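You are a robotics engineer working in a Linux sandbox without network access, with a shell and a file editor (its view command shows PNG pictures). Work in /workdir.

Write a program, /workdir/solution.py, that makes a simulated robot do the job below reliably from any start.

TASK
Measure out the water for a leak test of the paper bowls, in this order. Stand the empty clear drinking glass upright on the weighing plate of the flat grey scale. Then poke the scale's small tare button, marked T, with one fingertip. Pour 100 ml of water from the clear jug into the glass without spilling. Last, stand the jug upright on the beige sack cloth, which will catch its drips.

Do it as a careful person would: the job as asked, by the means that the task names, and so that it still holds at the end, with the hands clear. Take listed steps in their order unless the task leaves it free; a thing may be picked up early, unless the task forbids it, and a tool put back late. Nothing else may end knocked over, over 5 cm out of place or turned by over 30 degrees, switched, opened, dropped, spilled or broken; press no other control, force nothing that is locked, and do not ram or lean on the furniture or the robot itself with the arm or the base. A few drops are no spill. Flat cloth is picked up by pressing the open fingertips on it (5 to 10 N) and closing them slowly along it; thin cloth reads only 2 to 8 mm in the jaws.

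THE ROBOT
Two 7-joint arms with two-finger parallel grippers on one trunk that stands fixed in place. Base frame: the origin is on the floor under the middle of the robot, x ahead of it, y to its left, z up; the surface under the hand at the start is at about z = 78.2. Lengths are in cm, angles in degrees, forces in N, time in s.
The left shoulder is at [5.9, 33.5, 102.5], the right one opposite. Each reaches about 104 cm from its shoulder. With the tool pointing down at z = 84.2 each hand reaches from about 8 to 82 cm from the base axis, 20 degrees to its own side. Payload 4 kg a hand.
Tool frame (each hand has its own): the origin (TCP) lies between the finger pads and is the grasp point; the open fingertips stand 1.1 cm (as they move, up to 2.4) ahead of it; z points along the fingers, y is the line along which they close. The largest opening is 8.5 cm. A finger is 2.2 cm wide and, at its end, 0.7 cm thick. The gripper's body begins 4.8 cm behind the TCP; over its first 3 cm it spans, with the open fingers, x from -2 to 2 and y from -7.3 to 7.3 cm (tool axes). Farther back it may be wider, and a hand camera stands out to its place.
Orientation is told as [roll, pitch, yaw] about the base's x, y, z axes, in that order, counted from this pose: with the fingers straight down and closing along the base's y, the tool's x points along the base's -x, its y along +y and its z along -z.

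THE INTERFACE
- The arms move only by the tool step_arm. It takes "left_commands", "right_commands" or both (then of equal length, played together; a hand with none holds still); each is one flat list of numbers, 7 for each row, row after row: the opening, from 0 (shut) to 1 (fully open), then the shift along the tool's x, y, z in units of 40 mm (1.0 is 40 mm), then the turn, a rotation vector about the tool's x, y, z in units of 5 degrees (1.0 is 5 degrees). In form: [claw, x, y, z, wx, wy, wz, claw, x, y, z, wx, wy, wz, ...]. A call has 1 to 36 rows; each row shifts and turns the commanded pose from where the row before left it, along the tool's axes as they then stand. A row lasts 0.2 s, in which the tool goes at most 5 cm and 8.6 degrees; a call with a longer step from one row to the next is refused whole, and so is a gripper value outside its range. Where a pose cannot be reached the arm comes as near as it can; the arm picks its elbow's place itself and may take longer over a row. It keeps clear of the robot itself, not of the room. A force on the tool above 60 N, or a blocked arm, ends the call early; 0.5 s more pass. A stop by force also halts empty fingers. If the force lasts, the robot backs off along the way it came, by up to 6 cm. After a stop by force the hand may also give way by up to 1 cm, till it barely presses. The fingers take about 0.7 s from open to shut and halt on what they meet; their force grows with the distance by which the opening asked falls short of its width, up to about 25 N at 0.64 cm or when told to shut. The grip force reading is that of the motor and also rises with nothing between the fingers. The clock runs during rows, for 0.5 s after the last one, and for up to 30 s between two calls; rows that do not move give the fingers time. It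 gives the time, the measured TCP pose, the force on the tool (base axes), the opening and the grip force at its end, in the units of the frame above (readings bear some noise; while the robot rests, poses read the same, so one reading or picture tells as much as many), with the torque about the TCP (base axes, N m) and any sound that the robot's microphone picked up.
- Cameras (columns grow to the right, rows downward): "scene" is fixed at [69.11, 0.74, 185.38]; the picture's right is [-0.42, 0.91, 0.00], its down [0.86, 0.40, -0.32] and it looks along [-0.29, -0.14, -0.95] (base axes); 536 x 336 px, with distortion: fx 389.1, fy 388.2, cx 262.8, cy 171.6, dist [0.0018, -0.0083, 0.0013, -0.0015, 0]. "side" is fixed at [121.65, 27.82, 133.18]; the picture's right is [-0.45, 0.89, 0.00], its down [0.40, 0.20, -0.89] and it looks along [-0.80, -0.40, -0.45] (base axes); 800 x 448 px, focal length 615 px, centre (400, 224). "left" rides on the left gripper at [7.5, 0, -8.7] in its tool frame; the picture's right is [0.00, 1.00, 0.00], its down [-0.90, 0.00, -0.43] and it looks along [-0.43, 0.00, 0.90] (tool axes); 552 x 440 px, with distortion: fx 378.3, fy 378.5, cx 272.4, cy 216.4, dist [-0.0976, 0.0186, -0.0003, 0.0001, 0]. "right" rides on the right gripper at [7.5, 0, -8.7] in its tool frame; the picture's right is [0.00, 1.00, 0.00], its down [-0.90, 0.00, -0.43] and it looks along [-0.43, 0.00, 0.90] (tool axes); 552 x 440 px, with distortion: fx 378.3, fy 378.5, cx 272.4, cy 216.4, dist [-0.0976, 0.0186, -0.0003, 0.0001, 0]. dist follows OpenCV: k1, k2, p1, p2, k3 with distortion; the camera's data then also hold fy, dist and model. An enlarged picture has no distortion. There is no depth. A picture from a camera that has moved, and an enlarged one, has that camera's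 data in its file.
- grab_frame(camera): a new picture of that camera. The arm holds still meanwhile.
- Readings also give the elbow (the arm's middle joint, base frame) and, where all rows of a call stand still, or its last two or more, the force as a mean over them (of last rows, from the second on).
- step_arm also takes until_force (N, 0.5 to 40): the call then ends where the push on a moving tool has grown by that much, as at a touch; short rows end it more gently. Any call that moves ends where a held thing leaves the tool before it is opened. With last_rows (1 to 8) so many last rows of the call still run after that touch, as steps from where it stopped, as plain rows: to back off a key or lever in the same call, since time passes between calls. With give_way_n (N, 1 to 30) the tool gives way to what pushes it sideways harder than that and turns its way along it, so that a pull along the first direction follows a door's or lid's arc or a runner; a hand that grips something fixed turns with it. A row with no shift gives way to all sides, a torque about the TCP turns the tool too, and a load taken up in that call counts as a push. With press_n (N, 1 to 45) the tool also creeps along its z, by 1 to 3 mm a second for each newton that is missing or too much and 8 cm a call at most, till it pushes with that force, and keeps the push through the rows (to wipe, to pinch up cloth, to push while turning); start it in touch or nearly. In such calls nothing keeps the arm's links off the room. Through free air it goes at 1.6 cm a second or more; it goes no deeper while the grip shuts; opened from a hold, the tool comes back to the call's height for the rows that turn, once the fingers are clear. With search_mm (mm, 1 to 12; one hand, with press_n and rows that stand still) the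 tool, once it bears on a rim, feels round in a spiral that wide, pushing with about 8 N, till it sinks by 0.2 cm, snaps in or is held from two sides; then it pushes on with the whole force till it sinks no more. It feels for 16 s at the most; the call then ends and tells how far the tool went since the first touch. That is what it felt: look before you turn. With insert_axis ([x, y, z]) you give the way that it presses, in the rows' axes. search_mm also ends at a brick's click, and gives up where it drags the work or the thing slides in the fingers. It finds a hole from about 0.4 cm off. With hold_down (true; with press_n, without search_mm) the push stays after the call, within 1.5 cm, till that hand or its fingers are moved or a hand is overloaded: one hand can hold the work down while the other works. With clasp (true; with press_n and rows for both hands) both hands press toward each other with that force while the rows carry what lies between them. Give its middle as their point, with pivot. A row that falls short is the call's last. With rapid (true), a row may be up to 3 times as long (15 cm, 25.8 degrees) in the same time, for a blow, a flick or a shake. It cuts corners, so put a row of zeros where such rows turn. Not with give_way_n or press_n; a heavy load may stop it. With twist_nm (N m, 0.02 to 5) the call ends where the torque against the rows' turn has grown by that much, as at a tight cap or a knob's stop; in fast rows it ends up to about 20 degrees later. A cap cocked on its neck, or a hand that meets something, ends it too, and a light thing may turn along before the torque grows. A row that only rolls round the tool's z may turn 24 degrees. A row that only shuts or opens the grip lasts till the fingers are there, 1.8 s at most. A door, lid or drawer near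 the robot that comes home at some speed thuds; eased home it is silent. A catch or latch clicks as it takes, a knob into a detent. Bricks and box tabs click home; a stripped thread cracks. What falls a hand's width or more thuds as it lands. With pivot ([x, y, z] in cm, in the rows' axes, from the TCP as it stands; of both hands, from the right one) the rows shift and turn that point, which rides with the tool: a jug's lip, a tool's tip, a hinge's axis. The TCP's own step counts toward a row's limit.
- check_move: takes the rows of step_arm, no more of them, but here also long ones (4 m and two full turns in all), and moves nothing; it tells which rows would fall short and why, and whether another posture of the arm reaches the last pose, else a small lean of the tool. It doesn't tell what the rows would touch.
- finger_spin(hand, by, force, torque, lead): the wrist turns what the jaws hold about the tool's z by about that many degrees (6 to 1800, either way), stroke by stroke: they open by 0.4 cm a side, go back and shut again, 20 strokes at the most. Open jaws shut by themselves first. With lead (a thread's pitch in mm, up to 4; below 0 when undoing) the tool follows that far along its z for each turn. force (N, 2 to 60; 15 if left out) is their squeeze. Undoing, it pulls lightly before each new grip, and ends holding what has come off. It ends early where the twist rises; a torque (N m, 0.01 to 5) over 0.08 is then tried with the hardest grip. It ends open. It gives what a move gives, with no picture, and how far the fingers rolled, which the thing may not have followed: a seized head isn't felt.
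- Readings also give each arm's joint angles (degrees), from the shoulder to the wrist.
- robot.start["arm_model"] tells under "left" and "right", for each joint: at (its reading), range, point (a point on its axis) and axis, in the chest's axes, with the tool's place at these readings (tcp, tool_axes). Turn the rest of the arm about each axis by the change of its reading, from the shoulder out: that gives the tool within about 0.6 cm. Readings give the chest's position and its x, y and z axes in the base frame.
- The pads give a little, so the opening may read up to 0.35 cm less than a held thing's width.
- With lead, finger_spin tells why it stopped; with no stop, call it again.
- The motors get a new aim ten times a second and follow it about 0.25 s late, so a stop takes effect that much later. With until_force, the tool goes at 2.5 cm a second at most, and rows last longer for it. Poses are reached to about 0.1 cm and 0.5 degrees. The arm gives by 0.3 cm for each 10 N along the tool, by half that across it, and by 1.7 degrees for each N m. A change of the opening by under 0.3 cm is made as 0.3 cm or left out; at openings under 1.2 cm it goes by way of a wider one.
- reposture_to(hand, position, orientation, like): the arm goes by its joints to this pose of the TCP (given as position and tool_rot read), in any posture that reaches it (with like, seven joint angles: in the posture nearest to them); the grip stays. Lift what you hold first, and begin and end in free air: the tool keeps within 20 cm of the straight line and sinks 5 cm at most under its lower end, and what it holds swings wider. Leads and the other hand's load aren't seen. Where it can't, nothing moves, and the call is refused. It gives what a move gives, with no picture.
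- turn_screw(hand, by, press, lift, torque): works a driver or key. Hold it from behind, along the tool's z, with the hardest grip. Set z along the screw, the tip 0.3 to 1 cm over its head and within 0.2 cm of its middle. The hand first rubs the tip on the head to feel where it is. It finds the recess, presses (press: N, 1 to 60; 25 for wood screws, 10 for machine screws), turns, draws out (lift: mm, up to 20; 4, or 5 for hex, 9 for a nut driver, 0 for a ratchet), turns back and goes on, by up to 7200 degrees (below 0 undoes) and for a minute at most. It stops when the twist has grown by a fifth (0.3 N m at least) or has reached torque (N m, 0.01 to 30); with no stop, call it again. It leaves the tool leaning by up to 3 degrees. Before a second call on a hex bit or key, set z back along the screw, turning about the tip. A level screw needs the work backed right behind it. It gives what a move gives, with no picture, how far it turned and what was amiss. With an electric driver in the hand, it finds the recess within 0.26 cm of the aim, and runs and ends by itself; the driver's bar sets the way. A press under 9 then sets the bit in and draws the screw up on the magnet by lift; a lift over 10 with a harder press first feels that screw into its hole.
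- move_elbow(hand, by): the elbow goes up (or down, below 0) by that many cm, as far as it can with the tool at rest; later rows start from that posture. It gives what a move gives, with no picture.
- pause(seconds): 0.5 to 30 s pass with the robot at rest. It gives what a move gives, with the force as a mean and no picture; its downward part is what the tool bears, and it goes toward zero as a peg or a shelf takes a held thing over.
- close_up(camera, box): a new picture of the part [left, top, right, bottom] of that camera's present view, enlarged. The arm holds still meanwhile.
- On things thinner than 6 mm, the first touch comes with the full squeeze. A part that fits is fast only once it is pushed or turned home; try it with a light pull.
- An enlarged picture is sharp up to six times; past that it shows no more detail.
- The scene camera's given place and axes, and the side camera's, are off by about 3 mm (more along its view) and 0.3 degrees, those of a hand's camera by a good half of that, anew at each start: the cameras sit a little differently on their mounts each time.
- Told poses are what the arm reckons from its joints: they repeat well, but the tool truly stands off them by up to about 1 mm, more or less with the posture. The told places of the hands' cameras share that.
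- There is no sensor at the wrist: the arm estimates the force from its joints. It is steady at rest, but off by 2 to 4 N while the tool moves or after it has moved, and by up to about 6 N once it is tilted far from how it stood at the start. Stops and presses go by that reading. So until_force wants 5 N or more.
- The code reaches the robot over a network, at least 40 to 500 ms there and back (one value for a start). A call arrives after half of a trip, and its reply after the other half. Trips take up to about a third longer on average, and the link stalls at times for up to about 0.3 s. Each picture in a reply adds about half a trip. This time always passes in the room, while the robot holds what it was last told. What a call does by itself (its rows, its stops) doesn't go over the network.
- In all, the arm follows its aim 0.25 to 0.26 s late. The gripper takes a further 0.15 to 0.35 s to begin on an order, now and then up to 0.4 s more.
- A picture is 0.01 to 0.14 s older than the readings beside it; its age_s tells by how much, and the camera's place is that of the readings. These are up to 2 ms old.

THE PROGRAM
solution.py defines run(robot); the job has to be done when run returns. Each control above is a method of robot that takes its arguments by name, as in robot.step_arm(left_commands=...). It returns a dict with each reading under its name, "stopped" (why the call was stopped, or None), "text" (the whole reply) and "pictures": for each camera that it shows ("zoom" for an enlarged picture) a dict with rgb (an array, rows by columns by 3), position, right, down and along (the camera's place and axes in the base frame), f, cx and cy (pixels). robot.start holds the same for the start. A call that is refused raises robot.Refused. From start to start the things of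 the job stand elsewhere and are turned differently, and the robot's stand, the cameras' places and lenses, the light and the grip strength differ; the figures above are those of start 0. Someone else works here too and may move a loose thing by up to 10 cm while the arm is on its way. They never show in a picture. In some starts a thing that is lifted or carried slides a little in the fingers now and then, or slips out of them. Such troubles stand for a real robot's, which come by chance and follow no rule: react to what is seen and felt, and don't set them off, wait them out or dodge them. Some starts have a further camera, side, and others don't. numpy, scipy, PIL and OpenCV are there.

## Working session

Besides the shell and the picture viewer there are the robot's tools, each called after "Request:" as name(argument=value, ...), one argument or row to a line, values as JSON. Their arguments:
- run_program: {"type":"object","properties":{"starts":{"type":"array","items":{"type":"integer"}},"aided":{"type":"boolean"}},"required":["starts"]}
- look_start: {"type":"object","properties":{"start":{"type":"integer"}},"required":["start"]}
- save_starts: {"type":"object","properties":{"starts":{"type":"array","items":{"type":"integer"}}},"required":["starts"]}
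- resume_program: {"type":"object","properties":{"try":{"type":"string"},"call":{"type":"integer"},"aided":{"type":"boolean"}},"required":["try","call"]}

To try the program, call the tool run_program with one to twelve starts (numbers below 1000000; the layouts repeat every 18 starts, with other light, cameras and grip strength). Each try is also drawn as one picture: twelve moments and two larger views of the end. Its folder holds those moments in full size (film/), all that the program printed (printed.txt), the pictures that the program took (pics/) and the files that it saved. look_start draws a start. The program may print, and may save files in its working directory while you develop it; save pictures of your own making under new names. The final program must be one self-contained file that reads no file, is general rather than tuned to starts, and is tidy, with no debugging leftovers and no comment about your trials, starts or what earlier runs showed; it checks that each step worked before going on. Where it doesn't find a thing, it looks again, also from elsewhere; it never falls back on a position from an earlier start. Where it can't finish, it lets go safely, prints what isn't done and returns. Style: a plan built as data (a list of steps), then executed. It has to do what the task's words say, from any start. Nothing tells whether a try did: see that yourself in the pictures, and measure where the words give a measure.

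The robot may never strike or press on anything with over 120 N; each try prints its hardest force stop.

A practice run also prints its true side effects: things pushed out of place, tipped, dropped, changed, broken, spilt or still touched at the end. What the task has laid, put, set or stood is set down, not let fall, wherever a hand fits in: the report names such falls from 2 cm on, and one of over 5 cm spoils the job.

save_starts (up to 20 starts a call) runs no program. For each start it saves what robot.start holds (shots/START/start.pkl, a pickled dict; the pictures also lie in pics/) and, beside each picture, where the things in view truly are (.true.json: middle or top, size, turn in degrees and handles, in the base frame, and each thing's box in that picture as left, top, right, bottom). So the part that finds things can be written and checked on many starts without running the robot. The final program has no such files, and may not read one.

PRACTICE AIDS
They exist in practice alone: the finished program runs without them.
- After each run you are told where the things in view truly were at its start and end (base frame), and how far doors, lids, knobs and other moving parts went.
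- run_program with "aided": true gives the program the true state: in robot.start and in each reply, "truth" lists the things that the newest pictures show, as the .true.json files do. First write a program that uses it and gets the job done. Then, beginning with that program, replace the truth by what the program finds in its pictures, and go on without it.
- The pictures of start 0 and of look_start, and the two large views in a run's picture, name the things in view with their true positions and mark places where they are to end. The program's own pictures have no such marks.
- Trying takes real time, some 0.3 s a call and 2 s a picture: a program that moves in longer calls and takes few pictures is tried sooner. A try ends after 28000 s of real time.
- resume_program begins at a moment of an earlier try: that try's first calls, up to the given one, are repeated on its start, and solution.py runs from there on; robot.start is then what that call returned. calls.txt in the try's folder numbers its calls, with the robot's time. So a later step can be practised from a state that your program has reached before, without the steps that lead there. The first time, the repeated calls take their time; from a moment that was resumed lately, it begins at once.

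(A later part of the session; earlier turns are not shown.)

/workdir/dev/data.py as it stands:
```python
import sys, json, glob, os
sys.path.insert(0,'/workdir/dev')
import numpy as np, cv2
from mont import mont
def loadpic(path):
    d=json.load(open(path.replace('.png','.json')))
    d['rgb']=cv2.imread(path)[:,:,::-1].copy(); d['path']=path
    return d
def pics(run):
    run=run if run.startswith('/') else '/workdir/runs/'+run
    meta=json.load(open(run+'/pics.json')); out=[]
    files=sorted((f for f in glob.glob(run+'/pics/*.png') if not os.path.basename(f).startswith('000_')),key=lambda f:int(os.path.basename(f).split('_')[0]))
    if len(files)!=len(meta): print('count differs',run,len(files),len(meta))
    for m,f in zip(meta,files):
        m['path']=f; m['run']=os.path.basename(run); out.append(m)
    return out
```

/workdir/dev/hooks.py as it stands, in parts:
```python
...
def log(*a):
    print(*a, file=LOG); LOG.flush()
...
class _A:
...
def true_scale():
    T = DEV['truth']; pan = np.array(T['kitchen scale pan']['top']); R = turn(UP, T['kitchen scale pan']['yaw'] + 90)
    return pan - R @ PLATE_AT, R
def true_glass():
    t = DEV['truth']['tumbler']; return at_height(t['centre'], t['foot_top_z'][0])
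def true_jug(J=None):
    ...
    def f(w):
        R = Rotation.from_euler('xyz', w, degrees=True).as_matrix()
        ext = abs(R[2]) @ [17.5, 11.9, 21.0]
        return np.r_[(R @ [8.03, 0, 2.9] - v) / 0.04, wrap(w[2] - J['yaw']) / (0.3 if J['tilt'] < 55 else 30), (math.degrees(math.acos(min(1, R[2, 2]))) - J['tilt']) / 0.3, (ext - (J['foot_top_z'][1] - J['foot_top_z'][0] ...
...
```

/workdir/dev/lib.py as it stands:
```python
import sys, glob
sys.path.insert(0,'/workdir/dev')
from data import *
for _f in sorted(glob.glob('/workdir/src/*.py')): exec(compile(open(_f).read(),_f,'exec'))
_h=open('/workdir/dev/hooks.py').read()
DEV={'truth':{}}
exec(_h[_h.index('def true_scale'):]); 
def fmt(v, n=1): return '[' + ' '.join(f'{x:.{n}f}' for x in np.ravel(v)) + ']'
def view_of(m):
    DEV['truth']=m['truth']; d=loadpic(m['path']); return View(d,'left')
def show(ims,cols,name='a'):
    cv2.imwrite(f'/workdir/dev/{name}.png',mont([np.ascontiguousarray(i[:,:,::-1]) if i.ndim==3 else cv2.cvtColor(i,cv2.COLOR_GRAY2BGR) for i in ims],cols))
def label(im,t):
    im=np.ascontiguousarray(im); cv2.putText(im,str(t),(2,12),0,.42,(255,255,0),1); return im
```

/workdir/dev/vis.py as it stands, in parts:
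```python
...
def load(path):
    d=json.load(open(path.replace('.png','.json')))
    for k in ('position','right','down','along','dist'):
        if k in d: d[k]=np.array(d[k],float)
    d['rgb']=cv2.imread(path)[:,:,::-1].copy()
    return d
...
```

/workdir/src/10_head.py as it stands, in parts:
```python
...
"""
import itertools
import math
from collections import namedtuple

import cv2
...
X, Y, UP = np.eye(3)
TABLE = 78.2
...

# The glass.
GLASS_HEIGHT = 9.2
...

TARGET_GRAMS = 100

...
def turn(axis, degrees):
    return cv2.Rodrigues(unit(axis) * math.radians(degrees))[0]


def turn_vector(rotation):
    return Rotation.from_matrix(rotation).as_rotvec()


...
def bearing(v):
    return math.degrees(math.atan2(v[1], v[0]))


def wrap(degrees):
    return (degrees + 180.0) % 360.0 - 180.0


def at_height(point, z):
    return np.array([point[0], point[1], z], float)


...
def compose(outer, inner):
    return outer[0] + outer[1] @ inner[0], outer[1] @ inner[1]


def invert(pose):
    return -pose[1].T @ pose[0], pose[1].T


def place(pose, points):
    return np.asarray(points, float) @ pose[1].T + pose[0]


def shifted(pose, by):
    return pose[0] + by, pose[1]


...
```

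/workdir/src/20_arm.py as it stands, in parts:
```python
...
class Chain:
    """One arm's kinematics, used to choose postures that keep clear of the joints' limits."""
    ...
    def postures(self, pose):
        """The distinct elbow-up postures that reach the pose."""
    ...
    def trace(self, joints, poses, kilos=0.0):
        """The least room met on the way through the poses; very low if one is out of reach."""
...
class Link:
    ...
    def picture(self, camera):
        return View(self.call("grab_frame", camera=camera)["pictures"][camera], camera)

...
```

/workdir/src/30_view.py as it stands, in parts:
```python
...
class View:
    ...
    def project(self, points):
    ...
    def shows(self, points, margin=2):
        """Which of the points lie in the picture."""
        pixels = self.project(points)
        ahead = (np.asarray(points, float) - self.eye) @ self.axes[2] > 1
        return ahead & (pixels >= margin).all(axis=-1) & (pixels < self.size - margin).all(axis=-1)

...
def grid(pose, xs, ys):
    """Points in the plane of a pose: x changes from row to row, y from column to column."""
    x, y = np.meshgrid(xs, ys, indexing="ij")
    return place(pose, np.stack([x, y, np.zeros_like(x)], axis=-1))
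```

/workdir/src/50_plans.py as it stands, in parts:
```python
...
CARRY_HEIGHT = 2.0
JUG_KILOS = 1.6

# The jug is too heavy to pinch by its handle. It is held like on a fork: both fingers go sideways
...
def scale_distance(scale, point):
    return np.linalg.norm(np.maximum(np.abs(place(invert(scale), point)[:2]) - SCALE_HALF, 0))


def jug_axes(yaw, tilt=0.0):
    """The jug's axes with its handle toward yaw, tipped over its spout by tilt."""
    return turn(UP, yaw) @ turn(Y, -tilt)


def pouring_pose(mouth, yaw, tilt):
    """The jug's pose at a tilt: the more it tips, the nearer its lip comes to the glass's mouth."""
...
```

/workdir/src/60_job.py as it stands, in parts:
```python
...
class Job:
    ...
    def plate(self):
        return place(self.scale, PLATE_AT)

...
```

```bash
cd /workdir && cat > src/40_eyes.py <<'E'

def logarithm(rgb):
    return np.log(rgb.astype(np.float32) + 8)


def darker_than_around(image, width):
    """How much darker each pixel is than its surroundings, for details narrower than width pixels."""
    size = int(width) | 1
    return cv2.morphologyEx(image, cv2.MORPH_BLACKHAT, cv2.getStructuringElement(cv2.MORPH_ELLIPSE, (size, size)))


def table_frame(centre, height):
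    return at_height(centre, height), np.eye(3)


def ticks(reach, pitch):
    count = round(reach / pitch)
    return np.arange(-count, count + 1) * pitch


def sweep(view, feature, frame, reach, pitch, pattern, size, yaws):
    """Where in the plane of a frame a pattern fits best, as (score, pose).

    feature makes a number for each point out of the plane's picture. pattern(x, y) gives the weights
    for these numbers, up to size from its origin, which is sought within reach of the frame's.
    """
    wide, near = ticks(reach + size, pitch), ticks(size, pitch)
    points = grid(frame, wide, wide)
    image = (feature(view.sample(view.rgb, points)) * view.shows(points)).astype(np.float32)
    best = -np.inf, None
    for yaw in yaws:
        local = grid((np.zeros(3), turn(UP, -yaw)), near, near)
        weights = pattern(local[..., 0], local[..., 1]).astype(np.float32)
        scores = cv2.matchTemplate(image, weights / weights[weights > 0].sum(), cv2.TM_CCORR)
        row, column = np.unravel_index(scores.argmax(), scores.shape)
        if scores[row, column] > best[0]:
            best = scores[row, column], (points[row + len(near) // 2, column + len(near) // 2], frame[1] @ turn(UP, yaw))
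    return best


# ---------------------------------------------------------------- the scale and the cloth

def redness(rgb):
    """From 0 for grey and beige things to 1 for the red table."""
    smooth = cv2.GaussianBlur(rgb.astype(np.float32), (0, 0), 1.0) + 4
    return np.clip((smooth[..., 0] / smooth[..., 1] - 1.3) / 0.2, 0, 1)


def paleness(rgb):
    """From 0 for the table and for dark things to 1 for what is lighter than the table and not red."""
    red, green = redness(rgb), cv2.GaussianBlur(rgb[..., 1].astype(np.float32), (0, 0), 1.0)
    if (red > 0.9).sum() < 50:
        return np.zeros_like(red)
    return (1 - red) * np.clip((green / np.median(green[red > 0.9]) - 1.1) / 0.3, 0, 1)


def scale_pattern(x, y):
    outside = np.hypot(np.maximum(abs(x) - SCALE_HALF[0] + 3, 0), np.maximum(abs(y) - SCALE_HALF[1] + 3, 0)) - 3
    return np.clip(-outside / 0.4, -1, 1) * (abs(outside + 0.2) < 1.8)


def button_pattern(x, y):
    radius = np.hypot(x, y)
    return ((0.45 < radius) & (radius < 0.9)) - 0.6 * ((0.95 < radius) & (radius < 1.4))


def find_scale(view, near, reach):
    """The scale's pose, by its outline and its tare button; None if it is not to be seen."""
    _, rough = sweep(view, paleness, table_frame(near, SCALE_TOP), reach, 0.4, scale_pattern, 15, range(0, 180, 5))
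    score, outline = sweep(view, paleness, rough, 1.5, 0.15, scale_pattern, 15, np.arange(-4, 4.1, 0.5))
    found = []
    for axes in (outline[1], outline[1] @ turn(UP, 180)):
        expected = place((outline[0], axes), BUTTON_AT), axes
        contrast, button = sweep(view, lambda rgb: darker_than_around(logarithm(rgb[..., 1]), 2.4 / 0.06),
                                 expected, 1.2, 0.06, button_pattern, 1.5, [0])
        found.append((contrast, (button[0] - axes @ BUTTON_AT, axes)))
    contrast, scale = max(found, key=lambda item: item[0])
    NOTE.update(score=score, contrast=contrast, other=min(f[0] for f in found))
    return scale if score > 0.45 and contrast > 0.3 else None


def read_display(view, scale):
    """The grams that the scale shows; None if they cannot be read."""
    pitch = 1 / 30
    display = place(scale, DISPLAY_AT), scale[1] @ turn(UP, 180)
    grey = view.sample(view.rgb, grid(display, ticks(1.7, pitch), ticks(3.6, pitch)))[..., 1]
    ink = (cv2.GaussianBlur(grey, (0, 0), 0.8) < 0.55 * np.median(grey)).astype(np.uint8)
    _, _, boxes, _ = cv2.connectedComponentsWithStats(ink)
    text = ""
    for left, top, width, height, _ in sorted(boxes[1:].tolist()):
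        if min(left, top) == 0 or left + width == ink.shape[1] or top + height == ink.shape[0] or width * pitch < 0.3:
            continue
        if height * pitch < 0.5:
            text += "-"
            continue
        for part in np.array_split(ink[top:top + height, left:left + width], max(1, round(width / height / 0.75)), axis=1):
            sample = cv2.resize(part.astype(np.float32), (7, 10), interpolation=cv2.INTER_AREA)
            error, sign = min((np.abs(sample - glyph).mean(), sign) for sign, glyph in GLYPHS.items())
            NOTE['err'] = max(NOTE.get('err', 0), error)
            text += sign if error < 0.22 else "?"
    return int(text[:-1]) if re.fullmatch(r"-?\d{1,4}g", text) else None


def find_cloth(view, near):
    """Places well inside the cloth, the innermost first."""
    pitch = 0.5
    points = grid(table_frame(near, TABLE), ticks(40, pitch), ticks(40, pitch))
    pale = ((paleness(view.sample(view.rgb, points)) > 0.5) & view.shows(points)).astype(np.uint8)
    pale = cv2.morphologyEx(pale, cv2.MORPH_CLOSE, np.ones((5, 5), np.uint8))
    depth = cv2.distanceTransform(np.pad(pale, 1), cv2.DIST_L2, 5)[1:-1:4, 1:-1:4] * pitch
    points = points[::4, ::4]
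    middle = points[np.unravel_index(depth.argmax(), depth.shape)]
    distance = np.linalg.norm(points - middle, axis=-1)
    NOTE.update(depth=depth.max())
    if depth.max() < 14:
        return None
    inside = (depth > 9.5) & (distance < depth.max())
    return list(points[inside][np.argsort(distance[inside])])


def covered_by_cloth(view, spot):
    """Whether nothing of the red table shows around a spot."""
    points = grid(table_frame(spot, TABLE), ticks(7.5, 0.25), ticks(7.5, 0.25))
    around = np.linalg.norm(points - spot, axis=-1) < 7.5
    return view.shows(points).all() and redness(view.sample(view.rgb, points))[around].mean() < 0.1


# ---------------------------------------------------------------- the glass and the jug

def dark_lines(rgb, width):
    grey = cv2.GaussianBlur(logarithm(cv2.cvtColor(rgb, cv2.COLOR_RGB2GRAY)), (0, 0), width / 9)
    return np.minimum(darker_than_around(grey, width), 0.4)


def rim_radius(vessel, degrees):
    return np.interp(np.abs(wrap(degrees)), *zip(*vessel.rim))


def rim_points(vessel, degrees):
    radius, angle = rim_radius(vessel, degrees), np.radians(degrees)
    return np.column_stack([radius * np.cos(angle), radius * np.sin(angle), np.full(len(angle), vessel.height)])


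def locate(view, vessel, guess, reach, yaws, slack):
    """The pose of a clear vessel, by the dark line of its rim, as (share of the rim seen, pose).

    It is sought within reach of the guess and at these yaws from it, and then fitted.
    slack tells how free it is to shift along its axes and to turn about them.
    """
    def pattern(x, y):
        off = ((np.hypot(x, y) - rim_radius(vessel, np.degrees(np.arctan2(y, x)))) / 0.3) ** 2
        return (1 - off) * np.exp(-off / 2)

    top = np.array([0.0, 0.0, vessel.height])
    _, rim = sweep(view, lambda rgb: dark_lines(rgb, 7), (place(guess, top), guess[1]), reach, 0.125, pattern, 8, yaws)
    rough = rim[0] - rim[1] @ top, rim[1]

    def pose_of(change):
        spin = cv2.Rodrigues(np.radians(change[3:]))[0]
        return compose(rough, (change[:3] + top - spin @ top, spin))

    angles = np.arange(0.0, 360.0, 3.0)
    outline = rim_points(vessel, angles)
    tangents = rim_points(vessel, angles + 1) - rim_points(vessel, angles - 1)
    per_cm = view.focal[0] / np.linalg.norm(rim[0] - view.eye)
    lines = dark_lines(view.rgb, max(5, 0.9 * per_cm))
    change = np.zeros(6)
    for span in (0.6, 0.4, 0.25, 0.15):
        pose = pose_of(change)
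        pixels = view.project(place(pose, outline))
        along = view.project(place(pose, outline + tangents)) - pixels
        normals = along[:, ::-1] * [1, -1] / np.linalg.norm(along, axis=1, keepdims=True)
        offsets = np.linspace(-span, span, 25) * per_cm
        probes = (pixels[:, None] + offsets[:, None] * normals[:, None]).astype(np.float32)
        profiles = cv2.remap(lines, probes, None, cv2.INTER_LINEAR)
        strength = profiles.max(axis=1)
        peaks = np.maximum(profiles - 0.8 * strength[:, None], 0) + 1e-9
        targets = pixels + normals * (peaks @ offsets / peaks.sum(axis=1))[:, None]

        def misfit(trial):
            gaps = ((view.project(place(pose_of(trial), outline)) - targets) * normals).sum(axis=1) / per_cm
            return np.r_[np.arctan(gaps / 0.12) * strength / 0.4, trial / slack]

        change = least_squares(misfit, change, x_scale=slack, max_nfev=20).x
    NOTE.update(strength=strength.mean())
    return (strength > 0.15).mean(), pose_of(change)


def find_glass(view, near, reach, scale):
    """The middle of the glass's foot, on the table or on the scale; None if it is not to be seen upright."""
    found = []
    for level in (TABLE, SCALE_TOP):
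        seen, (foot, _) = locate(view, GLASS, table_frame(near, level), reach, [0], np.array([5, 5, 0.1, 0.5, 0.5, 0.1]))
        NOTE[f'g{level}'] = seen
        if seen > 0.6 and (scale_distance(scale, foot) == 0) == (level == SCALE_TOP):
            found.append((seen, at_height(foot, level)))
    return max(found, key=lambda item: item[0])[1] if found else None


def find_jug(view, near, reach):
    """The pose of the standing jug; None if it is not to be seen."""
    seen, jug = locate(view, JUG, table_frame(near, TABLE), reach, range(0, 360, 10), np.array([5, 5, 0.1, 0.3, 0.3, 30]))
    NOTE.update(seen=seen)
    return (at_height(jug[0], TABLE), jug_axes(bearing(jug[1][:, 0]))) if seen > 0.6 else None


def follow_jug(view, guess):
    """The pose of the jug where it is nearly known; None if it is not there."""
    seen, jug = locate(view, JUG, guess, 3.0, range(-20, 21, 5), np.array([1.0, 1.0, 0.5, 2.0, 2.0, 10]))
    NOTE.update(seen=seen)
    return jug if seen > 0.55 else None

NOTE = {}
E
python3 - <<'E'
import re
p='/workdir/src/10_head.py'; s=open(p).read()
a=s.index('# The glass.'); b=s.index('TARGET_GRAMS')
new='''# A vessel's origin is the middle of its foot. Its rim is given as (angle from its x axis, radius).
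Vessel = namedtuple("Vessel", "height rim")
GLASS = Vessel(9.2, [(0, 3.82), (180, 3.82)])
GLASS_GRIP = np.array([0.0, 0.0, 6.8])

# The jug's x axis points to its handle.
JUG = Vessel(21.0, [(0, 4.48), (45, 4.6), (90, 4.87), (135, 5.2), (150, 5.35), (158, 5.6), (173, 6.4), (180, 6.52)])
JUG_LIP = np.array([-6.5, 0.0, 21.0])
JUG_TOP_CORNERS = np.array([[x, y, z] for x in (-10.0, 8.0) for y in (-8.0, 8.0) for z in (19.0, 23.0)])
JUG_KILOS = 1.6

# The scale's origin is the middle of its top; x points from the display to the weighing plate.
SCALE_TOP = TABLE + 1.8
SCALE_HALF = np.array([11.0, 8.5])
PLATE_AT = np.array([1.8, 0.0, 0.0])
BUTTON_AT = np.array([-8.6, -5.5, 0.3])
DISPLAY_AT = np.array([-8.6, 0.0, 0.0])
DISPLAY_CORNERS = DISPLAY_AT + [[x, y, 0.0] for x in (-2.5, 2.5) for y in (-5.0, 5.0)]

GLYPH_SHEET = """
 +###+ | +##+  | +###+ | +###+ |   +#+ |+#####+| +###+ |#######| +###+ | +###+ | +##++#|
+#+++#+|+###+  |+#+++#+|+#+++#+|   ### |+#++++ | ##++#+|+++++##|+#+ +#+|+#++##+|+#+ +##|
##   #+|+ +#+  |++   ##|++   ##|  ++## |+#     |+#     |    +#+|+#   #+|##   #+|##   ##|
##   ##|  +#+  |     #+|    +#+|  # ## |+#+++  |## ++  |    #+ |+#+ +#+|##   ##|##   ##|
##   ##|  +#+  |    ##+|  +##+ | #+ ## |######+|######+|   +#  | +###+ |##+ +##|##   ##|
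##   ##|  +#+  |   ##+ |   +##+|+#  ## |++   ##|##+ +##|   #+  |+#+++#+| ######|+#+ +##|
##   ##|  +#+  | +##   |     ##|#+++##+|     ##|##   ##|  +#   |##   ##|  ++ ##| ###+##|
+#   #+|  +#+  | ##    |+#   ##|#######|++   ##|+#   ##|  ##   |##   ##| +   #+|     ##|
+##+## |  +#+  |##+++++|+#+++#+|    ## |+#++##+|+##++#+| +#+   |+#+ +#+|+#++## |+#+ +#+|
 +###+ |#######|#######| +###+ |    ## | +###+ | +###+ | +#+   | +###+ | +##+  | +###+ |
"""
GLYPHS = {sign: np.array([[" +#".index(dot) / 2 for dot in line.split("|")[k]] for line in GLYPH_SHEET.strip("\\n").split("\\n")])
          for k, sign in enumerate("0123456789g")}

'''
s=s[:a]+new+s[b:]
s=s.replace('import math\n','import math\nimport re\n').replace('import itertools\n','')
open(p,'w').write(s)
p='/workdir/src/50_plans.py'; s=open(p).read()
s=s.replace('JUG_KILOS = 1.6\n','')
open(p,'w').write(s)
E
cd dev && cat > ev.py <<'E'
from lib import *
import time
def note(): 
    t=' '.join(f'{k}={v:.2f}' for k,v in NOTE.items()); NOTE.clear(); return t
def perr(p,q):
    if p is None: return 'NONE'
    d=compose(invert(q),p); return fmt(d[0],2)+fmt(np.degrees(turn_vector(d[1])))
for r in sys.argv[1:]:
  for i,m in enumerate(pics(r)):
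    w=m['who']; v=view_of(m); t0=time.time(); out=None
    below=at_height(v.eye+v.axes[2]*(v.eye[2]-TABLE)/-v.axes[2][2],TABLE)
    if 'look_for_scale' in w or w.endswith('look_over_scale') or w.endswith('>tare'):
        out='scale '+perr(find_scale(v,below,22),true_scale())
    elif 'look_for_glass' in w or w.endswith('>stand_glass'):
        g=find_glass(v,below,28,true_scale()); out='glass '+('NONE' if g is None else fmt(g-true_glass(),2))
    elif 'look_for_jug' in w:
        out='jug '+perr(find_jug(v,below,22),true_jug())
    elif 'cloth' in w:
        c=find_cloth(v,[75,-20]); out='cloth '+('NONE' if c is None else fmt(c[0])+str(len(c))+str(m['truth']['sack cloth']['centre']))
    elif m['name']=='close_up' and w.endswith('see_jug'):
        T=true_jug(); G=compose(T,(np.array([.4,-.5,.2]),turn([.3,.3,1],6))); p=follow_jug(v,G)
        out='held '+perr(p,T)+' lip '+('' if p is None else fmt(place(p,JUG_LIP)-place(T,JUG_LIP),2))+' tilt %d'%m['truth']['water jug']['tilt']
    elif m['name']=='close_up':
        out='read '+str(read_display(v,true_scale()))
    if out: print(r[-7:],i,out,note(),'%.1fs'%(time.time()-t0))
E
python3 ev.py 014_start16
```

```text
start16 0 scale [-0.11 -0.02 0.00][0.0 0.0 0.5] score=0.76 contrast=0.43 other=0.01 0.1s
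start16 1 glass [-0.02 -0.08 0.00] strength=0.22 g78.2=0.83 g80.0=0.58 0.3s
start16 2 glass [0.02 -0.13 0.00] strength=0.15 g78.2=0.96 g80.0=0.45 0.3s
start16 3 glass [-0.50 -0.36 -1.50] strength=0.20 g78.2=0.75 g80.0=0.53 0.4s
start16 4 glass NONE strength=0.20 g78.2=0.43 g80.0=0.56 0.3s
start16 5 glass [0.02 -0.12 0.00] strength=0.39 g78.2=0.54 g80.0=1.00 0.3s
start16 6 scale [0.02 -0.03 0.00][0.0 0.0 0.5] score=0.77 contrast=0.49 other=0.01 0.1s
start16 7 scale [-0.28 0.25 0.00][0.0 0.0 0.5] score=0.56 contrast=0.44 other=0.34 0.1s
start16 8 scale NONE score=0.34 contrast=0.04 other=0.02 0.1s
start16 9 scale NONE score=0.31 contrast=0.15 other=0.00 0.1s
start16 10 scale [-0.00 -0.15 0.00][0.0 0.0 -0.5] score=0.77 contrast=0.49 other=0.00 0.1s
start16 11 read 0 err=0.11 0.0s
start16 12 cloth [85.0 -20.0 78.2]144[85.7, -15.9, 79.0] depth=19.50 0.0s
start16 13 jug [0.06 0.07 -0.00][-0.0 -0.0 0.8] strength=0.32 seen=0.84 0.3s
start16 17 held [0.08 -0.21 0.12][-0.5 0.2 -0.5] lip [0.13 -0.09 0.14] tilt 0 strength=0.30 seen=0.91 0.1s
start16 19 held [-0.55 0.65 -0.06][1.8 2.1 -1.9] lip [0.28 0.00 0.16] tilt 1 strength=0.24 seen=0.71 0.1s
start16 21 held NONE lip  tilt 1 strength=0.13 seen=0.34 0.2s
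start16 23 held [-0.05 0.68 -0.19][2.4 1.5 -0.1] lip [0.35 -0.41 -0.04] tilt 1 strength=0.26 seen=0.70 0.1s
start16 25 held [0.03 0.98 -0.19][3.1 0.6 -0.8] lip [0.20 -0.19 -0.05] tilt 24 strength=0.29 seen=0.78 0.1s
start16 27 held [0.51 -0.14 -0.13][0.4 -0.7 1.5] lip [0.06 -0.56 0.02] tilt 42 strength=0.33 seen=0.88 0.1s
start16 29 held [-0.02 -0.10 -0.02][-0.5 0.7 0.4] lip [0.09 -0.02 0.24] tilt 56 strength=0.34 seen=0.90 0.1s
start16 31 read 0 err=0.08 0.0s
start16 33 held [-0.03 -0.10 -0.04][-0.5 0.6 0.1] lip [0.11 0.03 0.17] tilt 58 strength=0.35 seen=0.95 0.1s
start16 34 read 0 err=0.09 0.0s
start16 36 held [-0.07 -0.15 -0.19][1.3 0.7 1.6] lip [-0.27 -0.79 0.12] tilt 60 strength=0.34 seen=0.92 0.1s
start16 37 read 0 err=0.09 0.0s
start16 39 held [-0.06 -0.32 -0.03][-1.9 0.8 -0.2] lip [0.24 0.32 0.22] tilt 62 strength=0.35 seen=0.93 0.1s
start16 40 read 0 err=0.08 0.0s
start16 42 held [-0.17 -0.09 0.02][-0.3 1.0 0.8] lip [-0.07 -0.05 0.25] tilt 64 strength=0.34 seen=0.89 0.1s
start16 43 read 0 err=0.08 0.0s
start16 45 held [-0.15 0.12 -0.14][2.2 1.1 1.9] lip [-0.36 -0.82 0.23] tilt 66 strength=0.33 seen=0.88 0.1s
start16 46 read 0 err=0.08 0.0s
start16 47 read 0 err=0.08 0.0s
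start16 48 read 0 err=0.09 0.0s
start16 49 read 0 err=0.08 0.0s
start16 51 held [-0.21 0.71 -0.36][8.0 0.8 4.1] lip [-1.34 -2.36 -0.02] tilt 68 strength=0.32 seen=0.83 0.1s
start16 52 read 0 err=0.08 0.0s
start16 53 read 0 err=0.08 0.0s
start16 54 read 7 err=0.07 0.0s
start16 55 read 15 err=0.07 0.0s
start16 57 held [0.02 -0.43 0.51][-7.4 1.6 1.9] lip [0.43 2.05 0.73] tilt 70 strength=0.30 seen=0.79 0.1s
start16 58 read 34 err=0.09 0.0s
start16 59 read 42 err=0.10 0.0s
start16 60 read 54 err=0.10 0.0s
start16 61 read 64 err=0.09 0.0s
start16 63 held NONE lip  tilt 72 strength=0.18 seen=0.47 0.1s
start16 64 read 81 err=0.08 0.0s
start16 65 read 93 err=0.10 0.0s
start16 66 read 104 err=0.10 0.0s
start16 67 read 119 err=0.09 0.0s
start16 69 held [0.03 0.01 -0.02][0.4 0.5 3.3] lip [-0.24 -0.46 0.24] tilt 74 strength=0.31 seen=0.81 0.1s
start16 70 read 135 err=0.08 0.0s
start16 71 read 159 err=0.10 0.0s
start16 72 read 168 err=0.10 0.0s
start16 73 read 181 err=0.09 0.0s
start16 75 held [0.14 -0.18 0.16][-3.1 1.1 20.8] lip [-0.69 -1.12 0.80] tilt 76 strength=0.30 seen=0.79 0.1s
start16 76 read 197 err=0.11 0.0s
start16 77 read 209 err=0.10 0.0s
start16 78 read 221 err=0.09 0.0s
start16 79 read 234 err=0.09 0.0s
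start16 81 held [0.32 -0.24 -0.05][-1.2 -0.2 2.4] lip [0.07 -0.14 0.22] tilt 78 strength=0.30 seen=0.78 0.1s
start16 83 held [-0.06 0.91 -0.40][2.8 2.2 1.3] lip [0.55 -0.59 -0.14] tilt 4 strength=0.30 seen=0.80 0.1s
```

```bash
cd /workdir/dev && cat > plan_test.py <<'E'
from lib import *
import pickle
d=pickle.load(open(f'/workdir/shots/0/start.pkl','rb')); ch=Chain(d,'right')
np.set_printoptions(precision=0,suppress=True,linewidth=200)
for pitch in (0,45):
 FW=[(FORK_WAY[0][0],FORK_AXES@turn(X,pitch))]+FORK_WAY[1:]
 print(pitch,FW[0][1][:,2].round(2)*100)
 print('fork     ',' '.join('%7d'%y for y in range(-75,31,15)))
 for pos in ([32,-20],[32,-32],[38,-16],[38,-26],[38,-36],[44,-16],[44,-26],[44,-36],[50,-26]):
  row=[]
  for yaw in range(-75,31,15):
    jug=(at_height(pos,TABLE),jug_axes(yaw)); way=[compose(jug,p) for p in FW]; way.append(shifted(way[-1],UP*4))
    row.append('%7s'%'/'.join('%d'%max([-9]+[ch.trace(j,way[1:],JUG_KILOS) for j in Q if j[5]*sg>0]) for Q in [ch.postures(way[0])] for sg in (1,-1)))
  print('%9s'%pos,' '.join(row))
print('pour     ',' '.join('%7d'%y for y in range(-60,16,10)))
for m in ([33,-5],[38.3,0],[38.3,10],[43,5],[48.3,0],[48.3,10],[53,15]):
  row=[]
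  for yaw in range(-60,16,10):
    way=[compose(pouring_pose(at_height(m,89.2),yaw,t),FORK_HOLD) for t in range(0,90,10)]
    Q=[j for j in ch.postures(way[0]) if j[5]>0]
    row.append('%7d'%max([-9]+[ch.trace(j,way[1:],JUG_KILOS) for j in Q]))
    if yaw==-20 and Q: qq=Q
  print('%9s'%m,' '.join(row),[np.degrees(q) for q in qq])
E
python3 plan_test.py
```

```text
0 [-14.  99.   0.]
fork          -75     -60     -45     -30     -15       0      15      30
[32, -20]   -9/-9   -9/-9   -9/-9   11/11   16/16     9/9     1/1   -9/-9
[32, -32]   -9/-9     2/2   15/16   10/10     3/3   -9/-9   -9/-9   -9/-9
[38, -16]   -9/-9   -9/-9   -9/-9   19/19   21/22   13/14     2/3   -9/-9
[38, -26]   -9/-9   -9/-9   14/15   18/20   11/12     2/2   -9/-9   -9/-9
[38, -36]   -9/-9   17/17   17/18    9/10     0/0   -9/-9   -9/-9   -9/-9
[44, -16]   -9/-9   -9/-9     9/9   28/25   22/20   12/13    0/-9   -9/-9
[44, -26]   -9/-9     4/4   26/26   21/21   12/13     1/0   -9/-9   -9/-9
[44, -36]     4/4   25/25   21/21   12/13     1/0   -9/-9   -9/-9   -9/-9
[50, -26]   -9/-9   12/12   28/24   23/19   12/13    0/-9   -9/-9   -9/-9
45 [-10.  70.  71.]
fork          -75     -60     -45     -30     -15       0      15      30
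[32, -20]   -9/-9   -9/-9   -9/-9     9/9     3/3     1/1     0/0     0/0
[32, -32]   -9/-9     1/2     5/5     1/1     0/0     0/0   -9/-9   -9/-9
[38, -16]   -9/-9   -9/-9   -9/-9     9/8     4/4     1/1     0/0    0/-9
[38, -26]   -9/-9   -9/-9     9/9     4/4     1/1     0/0     0/0   -9/-9
[38, -36]   -9/-9     8/8     3/3     1/1     0/0    0/-9   -9/-9   -9/-9
[44, -16]   -9/-9   -9/-9     9/9     7/7     4/3     1/1     0/0   -9/-9
[44, -26]   -9/-9     5/5     8/7     4/4     1/1     0/0   -9/-9   -9/-9
[44, -36]     4/4     8/7     4/4     1/1     0/0   -9/-9   -9/-9   -9/-9
[50, -26]   -9/-9     8/8     7/7     4/4     1/1     0/0   -9/-9   -9/-9
pour          -60     -50     -40     -30     -20     -10       0      10
 [33, -5]      -9      -9      -9      -9       8      12      15      18 [array([-13.,  59.,  -0., 103., -89.,  90.,  72.])]
[38.3, 0]      -9      -9      -9       8      12      15      13       2 [array([ -5.,  61.,   2.,  94., -97.,  89.,  65.])]
[38.3, 10]      -9      -9       5      10      13      16       2      -9 [array([   7.,   61.,    2.,   94., -107.,   84.,   66.])]
  [43, 5]      -9       0       9      12      15       8      -4      -9 [array([   2.,   64.,    3.,   84., -102.,   85.,   58.])]
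[48.3, 0]       0       8      11      14       9      -3      -9      -9 [array([ -3.,  69.,   3.,  70., -98.,  87.,  49.])]
[48.3, 10]      -9       6      12      15       3      -9      -9      -9 [array([   6.,   69.,    3.,   70., -105.,   81.,   49.])]
 [53, 15]      -9       5      14       0      -9      -9      -9      -9 [array([  10.,   75.,    4.,   54., -106.,   75.,   40.])]
```

```bash
cd /workdir/dev && sed -i 's/for pitch in (0,45)/for pitch in (-30,-55)/' plan_test.py && python3 plan_test.py | head -22
```

```text
-30 [-12.  86. -50.]
fork          -75     -60     -45     -30     -15       0      15      30
[32, -20]   -9/-9   -9/-9   -9/-9   11/11   23/17   16/16     7/8   -9/-9
[32, -32]   -9/-9     2/2   19/18   16/17    9/10     1/1   -9/-9   -9/-9
[38, -16]   -9/-9   -9/-9   -9/-9   18/15   28/14   21/13     9/8   -9/-9
[38, -26]   -9/-9   -9/-9   14/15   27/16   19/15     8/9   -9/-9   -9/-9
[38, -36]   -9/-9   17/16   25/16   17/15     6/6   -9/-9   -9/-9   -9/-9
[44, -16]   -9/-9   -9/-9     8/8   29/13   27/12   20/11     2/1   -9/-9
[44, -26]   -9/-9     3/3   26/14   28/13   20/12     5/4   -9/-9   -9/-9
[44, -36]     3/3   25/14   28/13   20/12     6/5   -9/-9   -9/-9   -9/-9
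[50, -26]   -9/-9   12/10   29/11   26/11    20/9    0/-9   -9/-9   -9/-9
-55 [ -8.  57. -82.]
fork          -75     -60     -45     -30     -15       0      15      30
[32, -20]   -9/-9   -9/-9   -9/-9    11/7   29/10   26/12   18/11     9/7
[32, -32]   -9/-9     1/1   18/11   27/12   21/11   13/10     4/1   -9/-9
[38, -16]   -9/-9   -9/-9   -9/-9    18/2    29/6    27/9   18/11     4/3
[38, -26]   -9/-9   -9/-9    14/4    29/8   28/11   18/12     7/6   -9/-9
[38, -36]   -9/-9    17/5    29/9   26/11   16/11     5/3   -9/-9   -9/-9
[44, -16]   -9/-9   -9/-9    7/-9    29/1    27/5    22/7    10/8   -9/-9
[44, -26]   -9/-9    2/-9    26/1    28/6    25/8   14/10   -9/-9   -9/-9
[44, -36]    2/-9    25/2    29/6    25/9   14/11    0/-9   -9/-9   -9/-9
[50, -26]   -9/-9   11/-9    29/0    26/4    20/6     6/4   -9/-9   -9/-9
```

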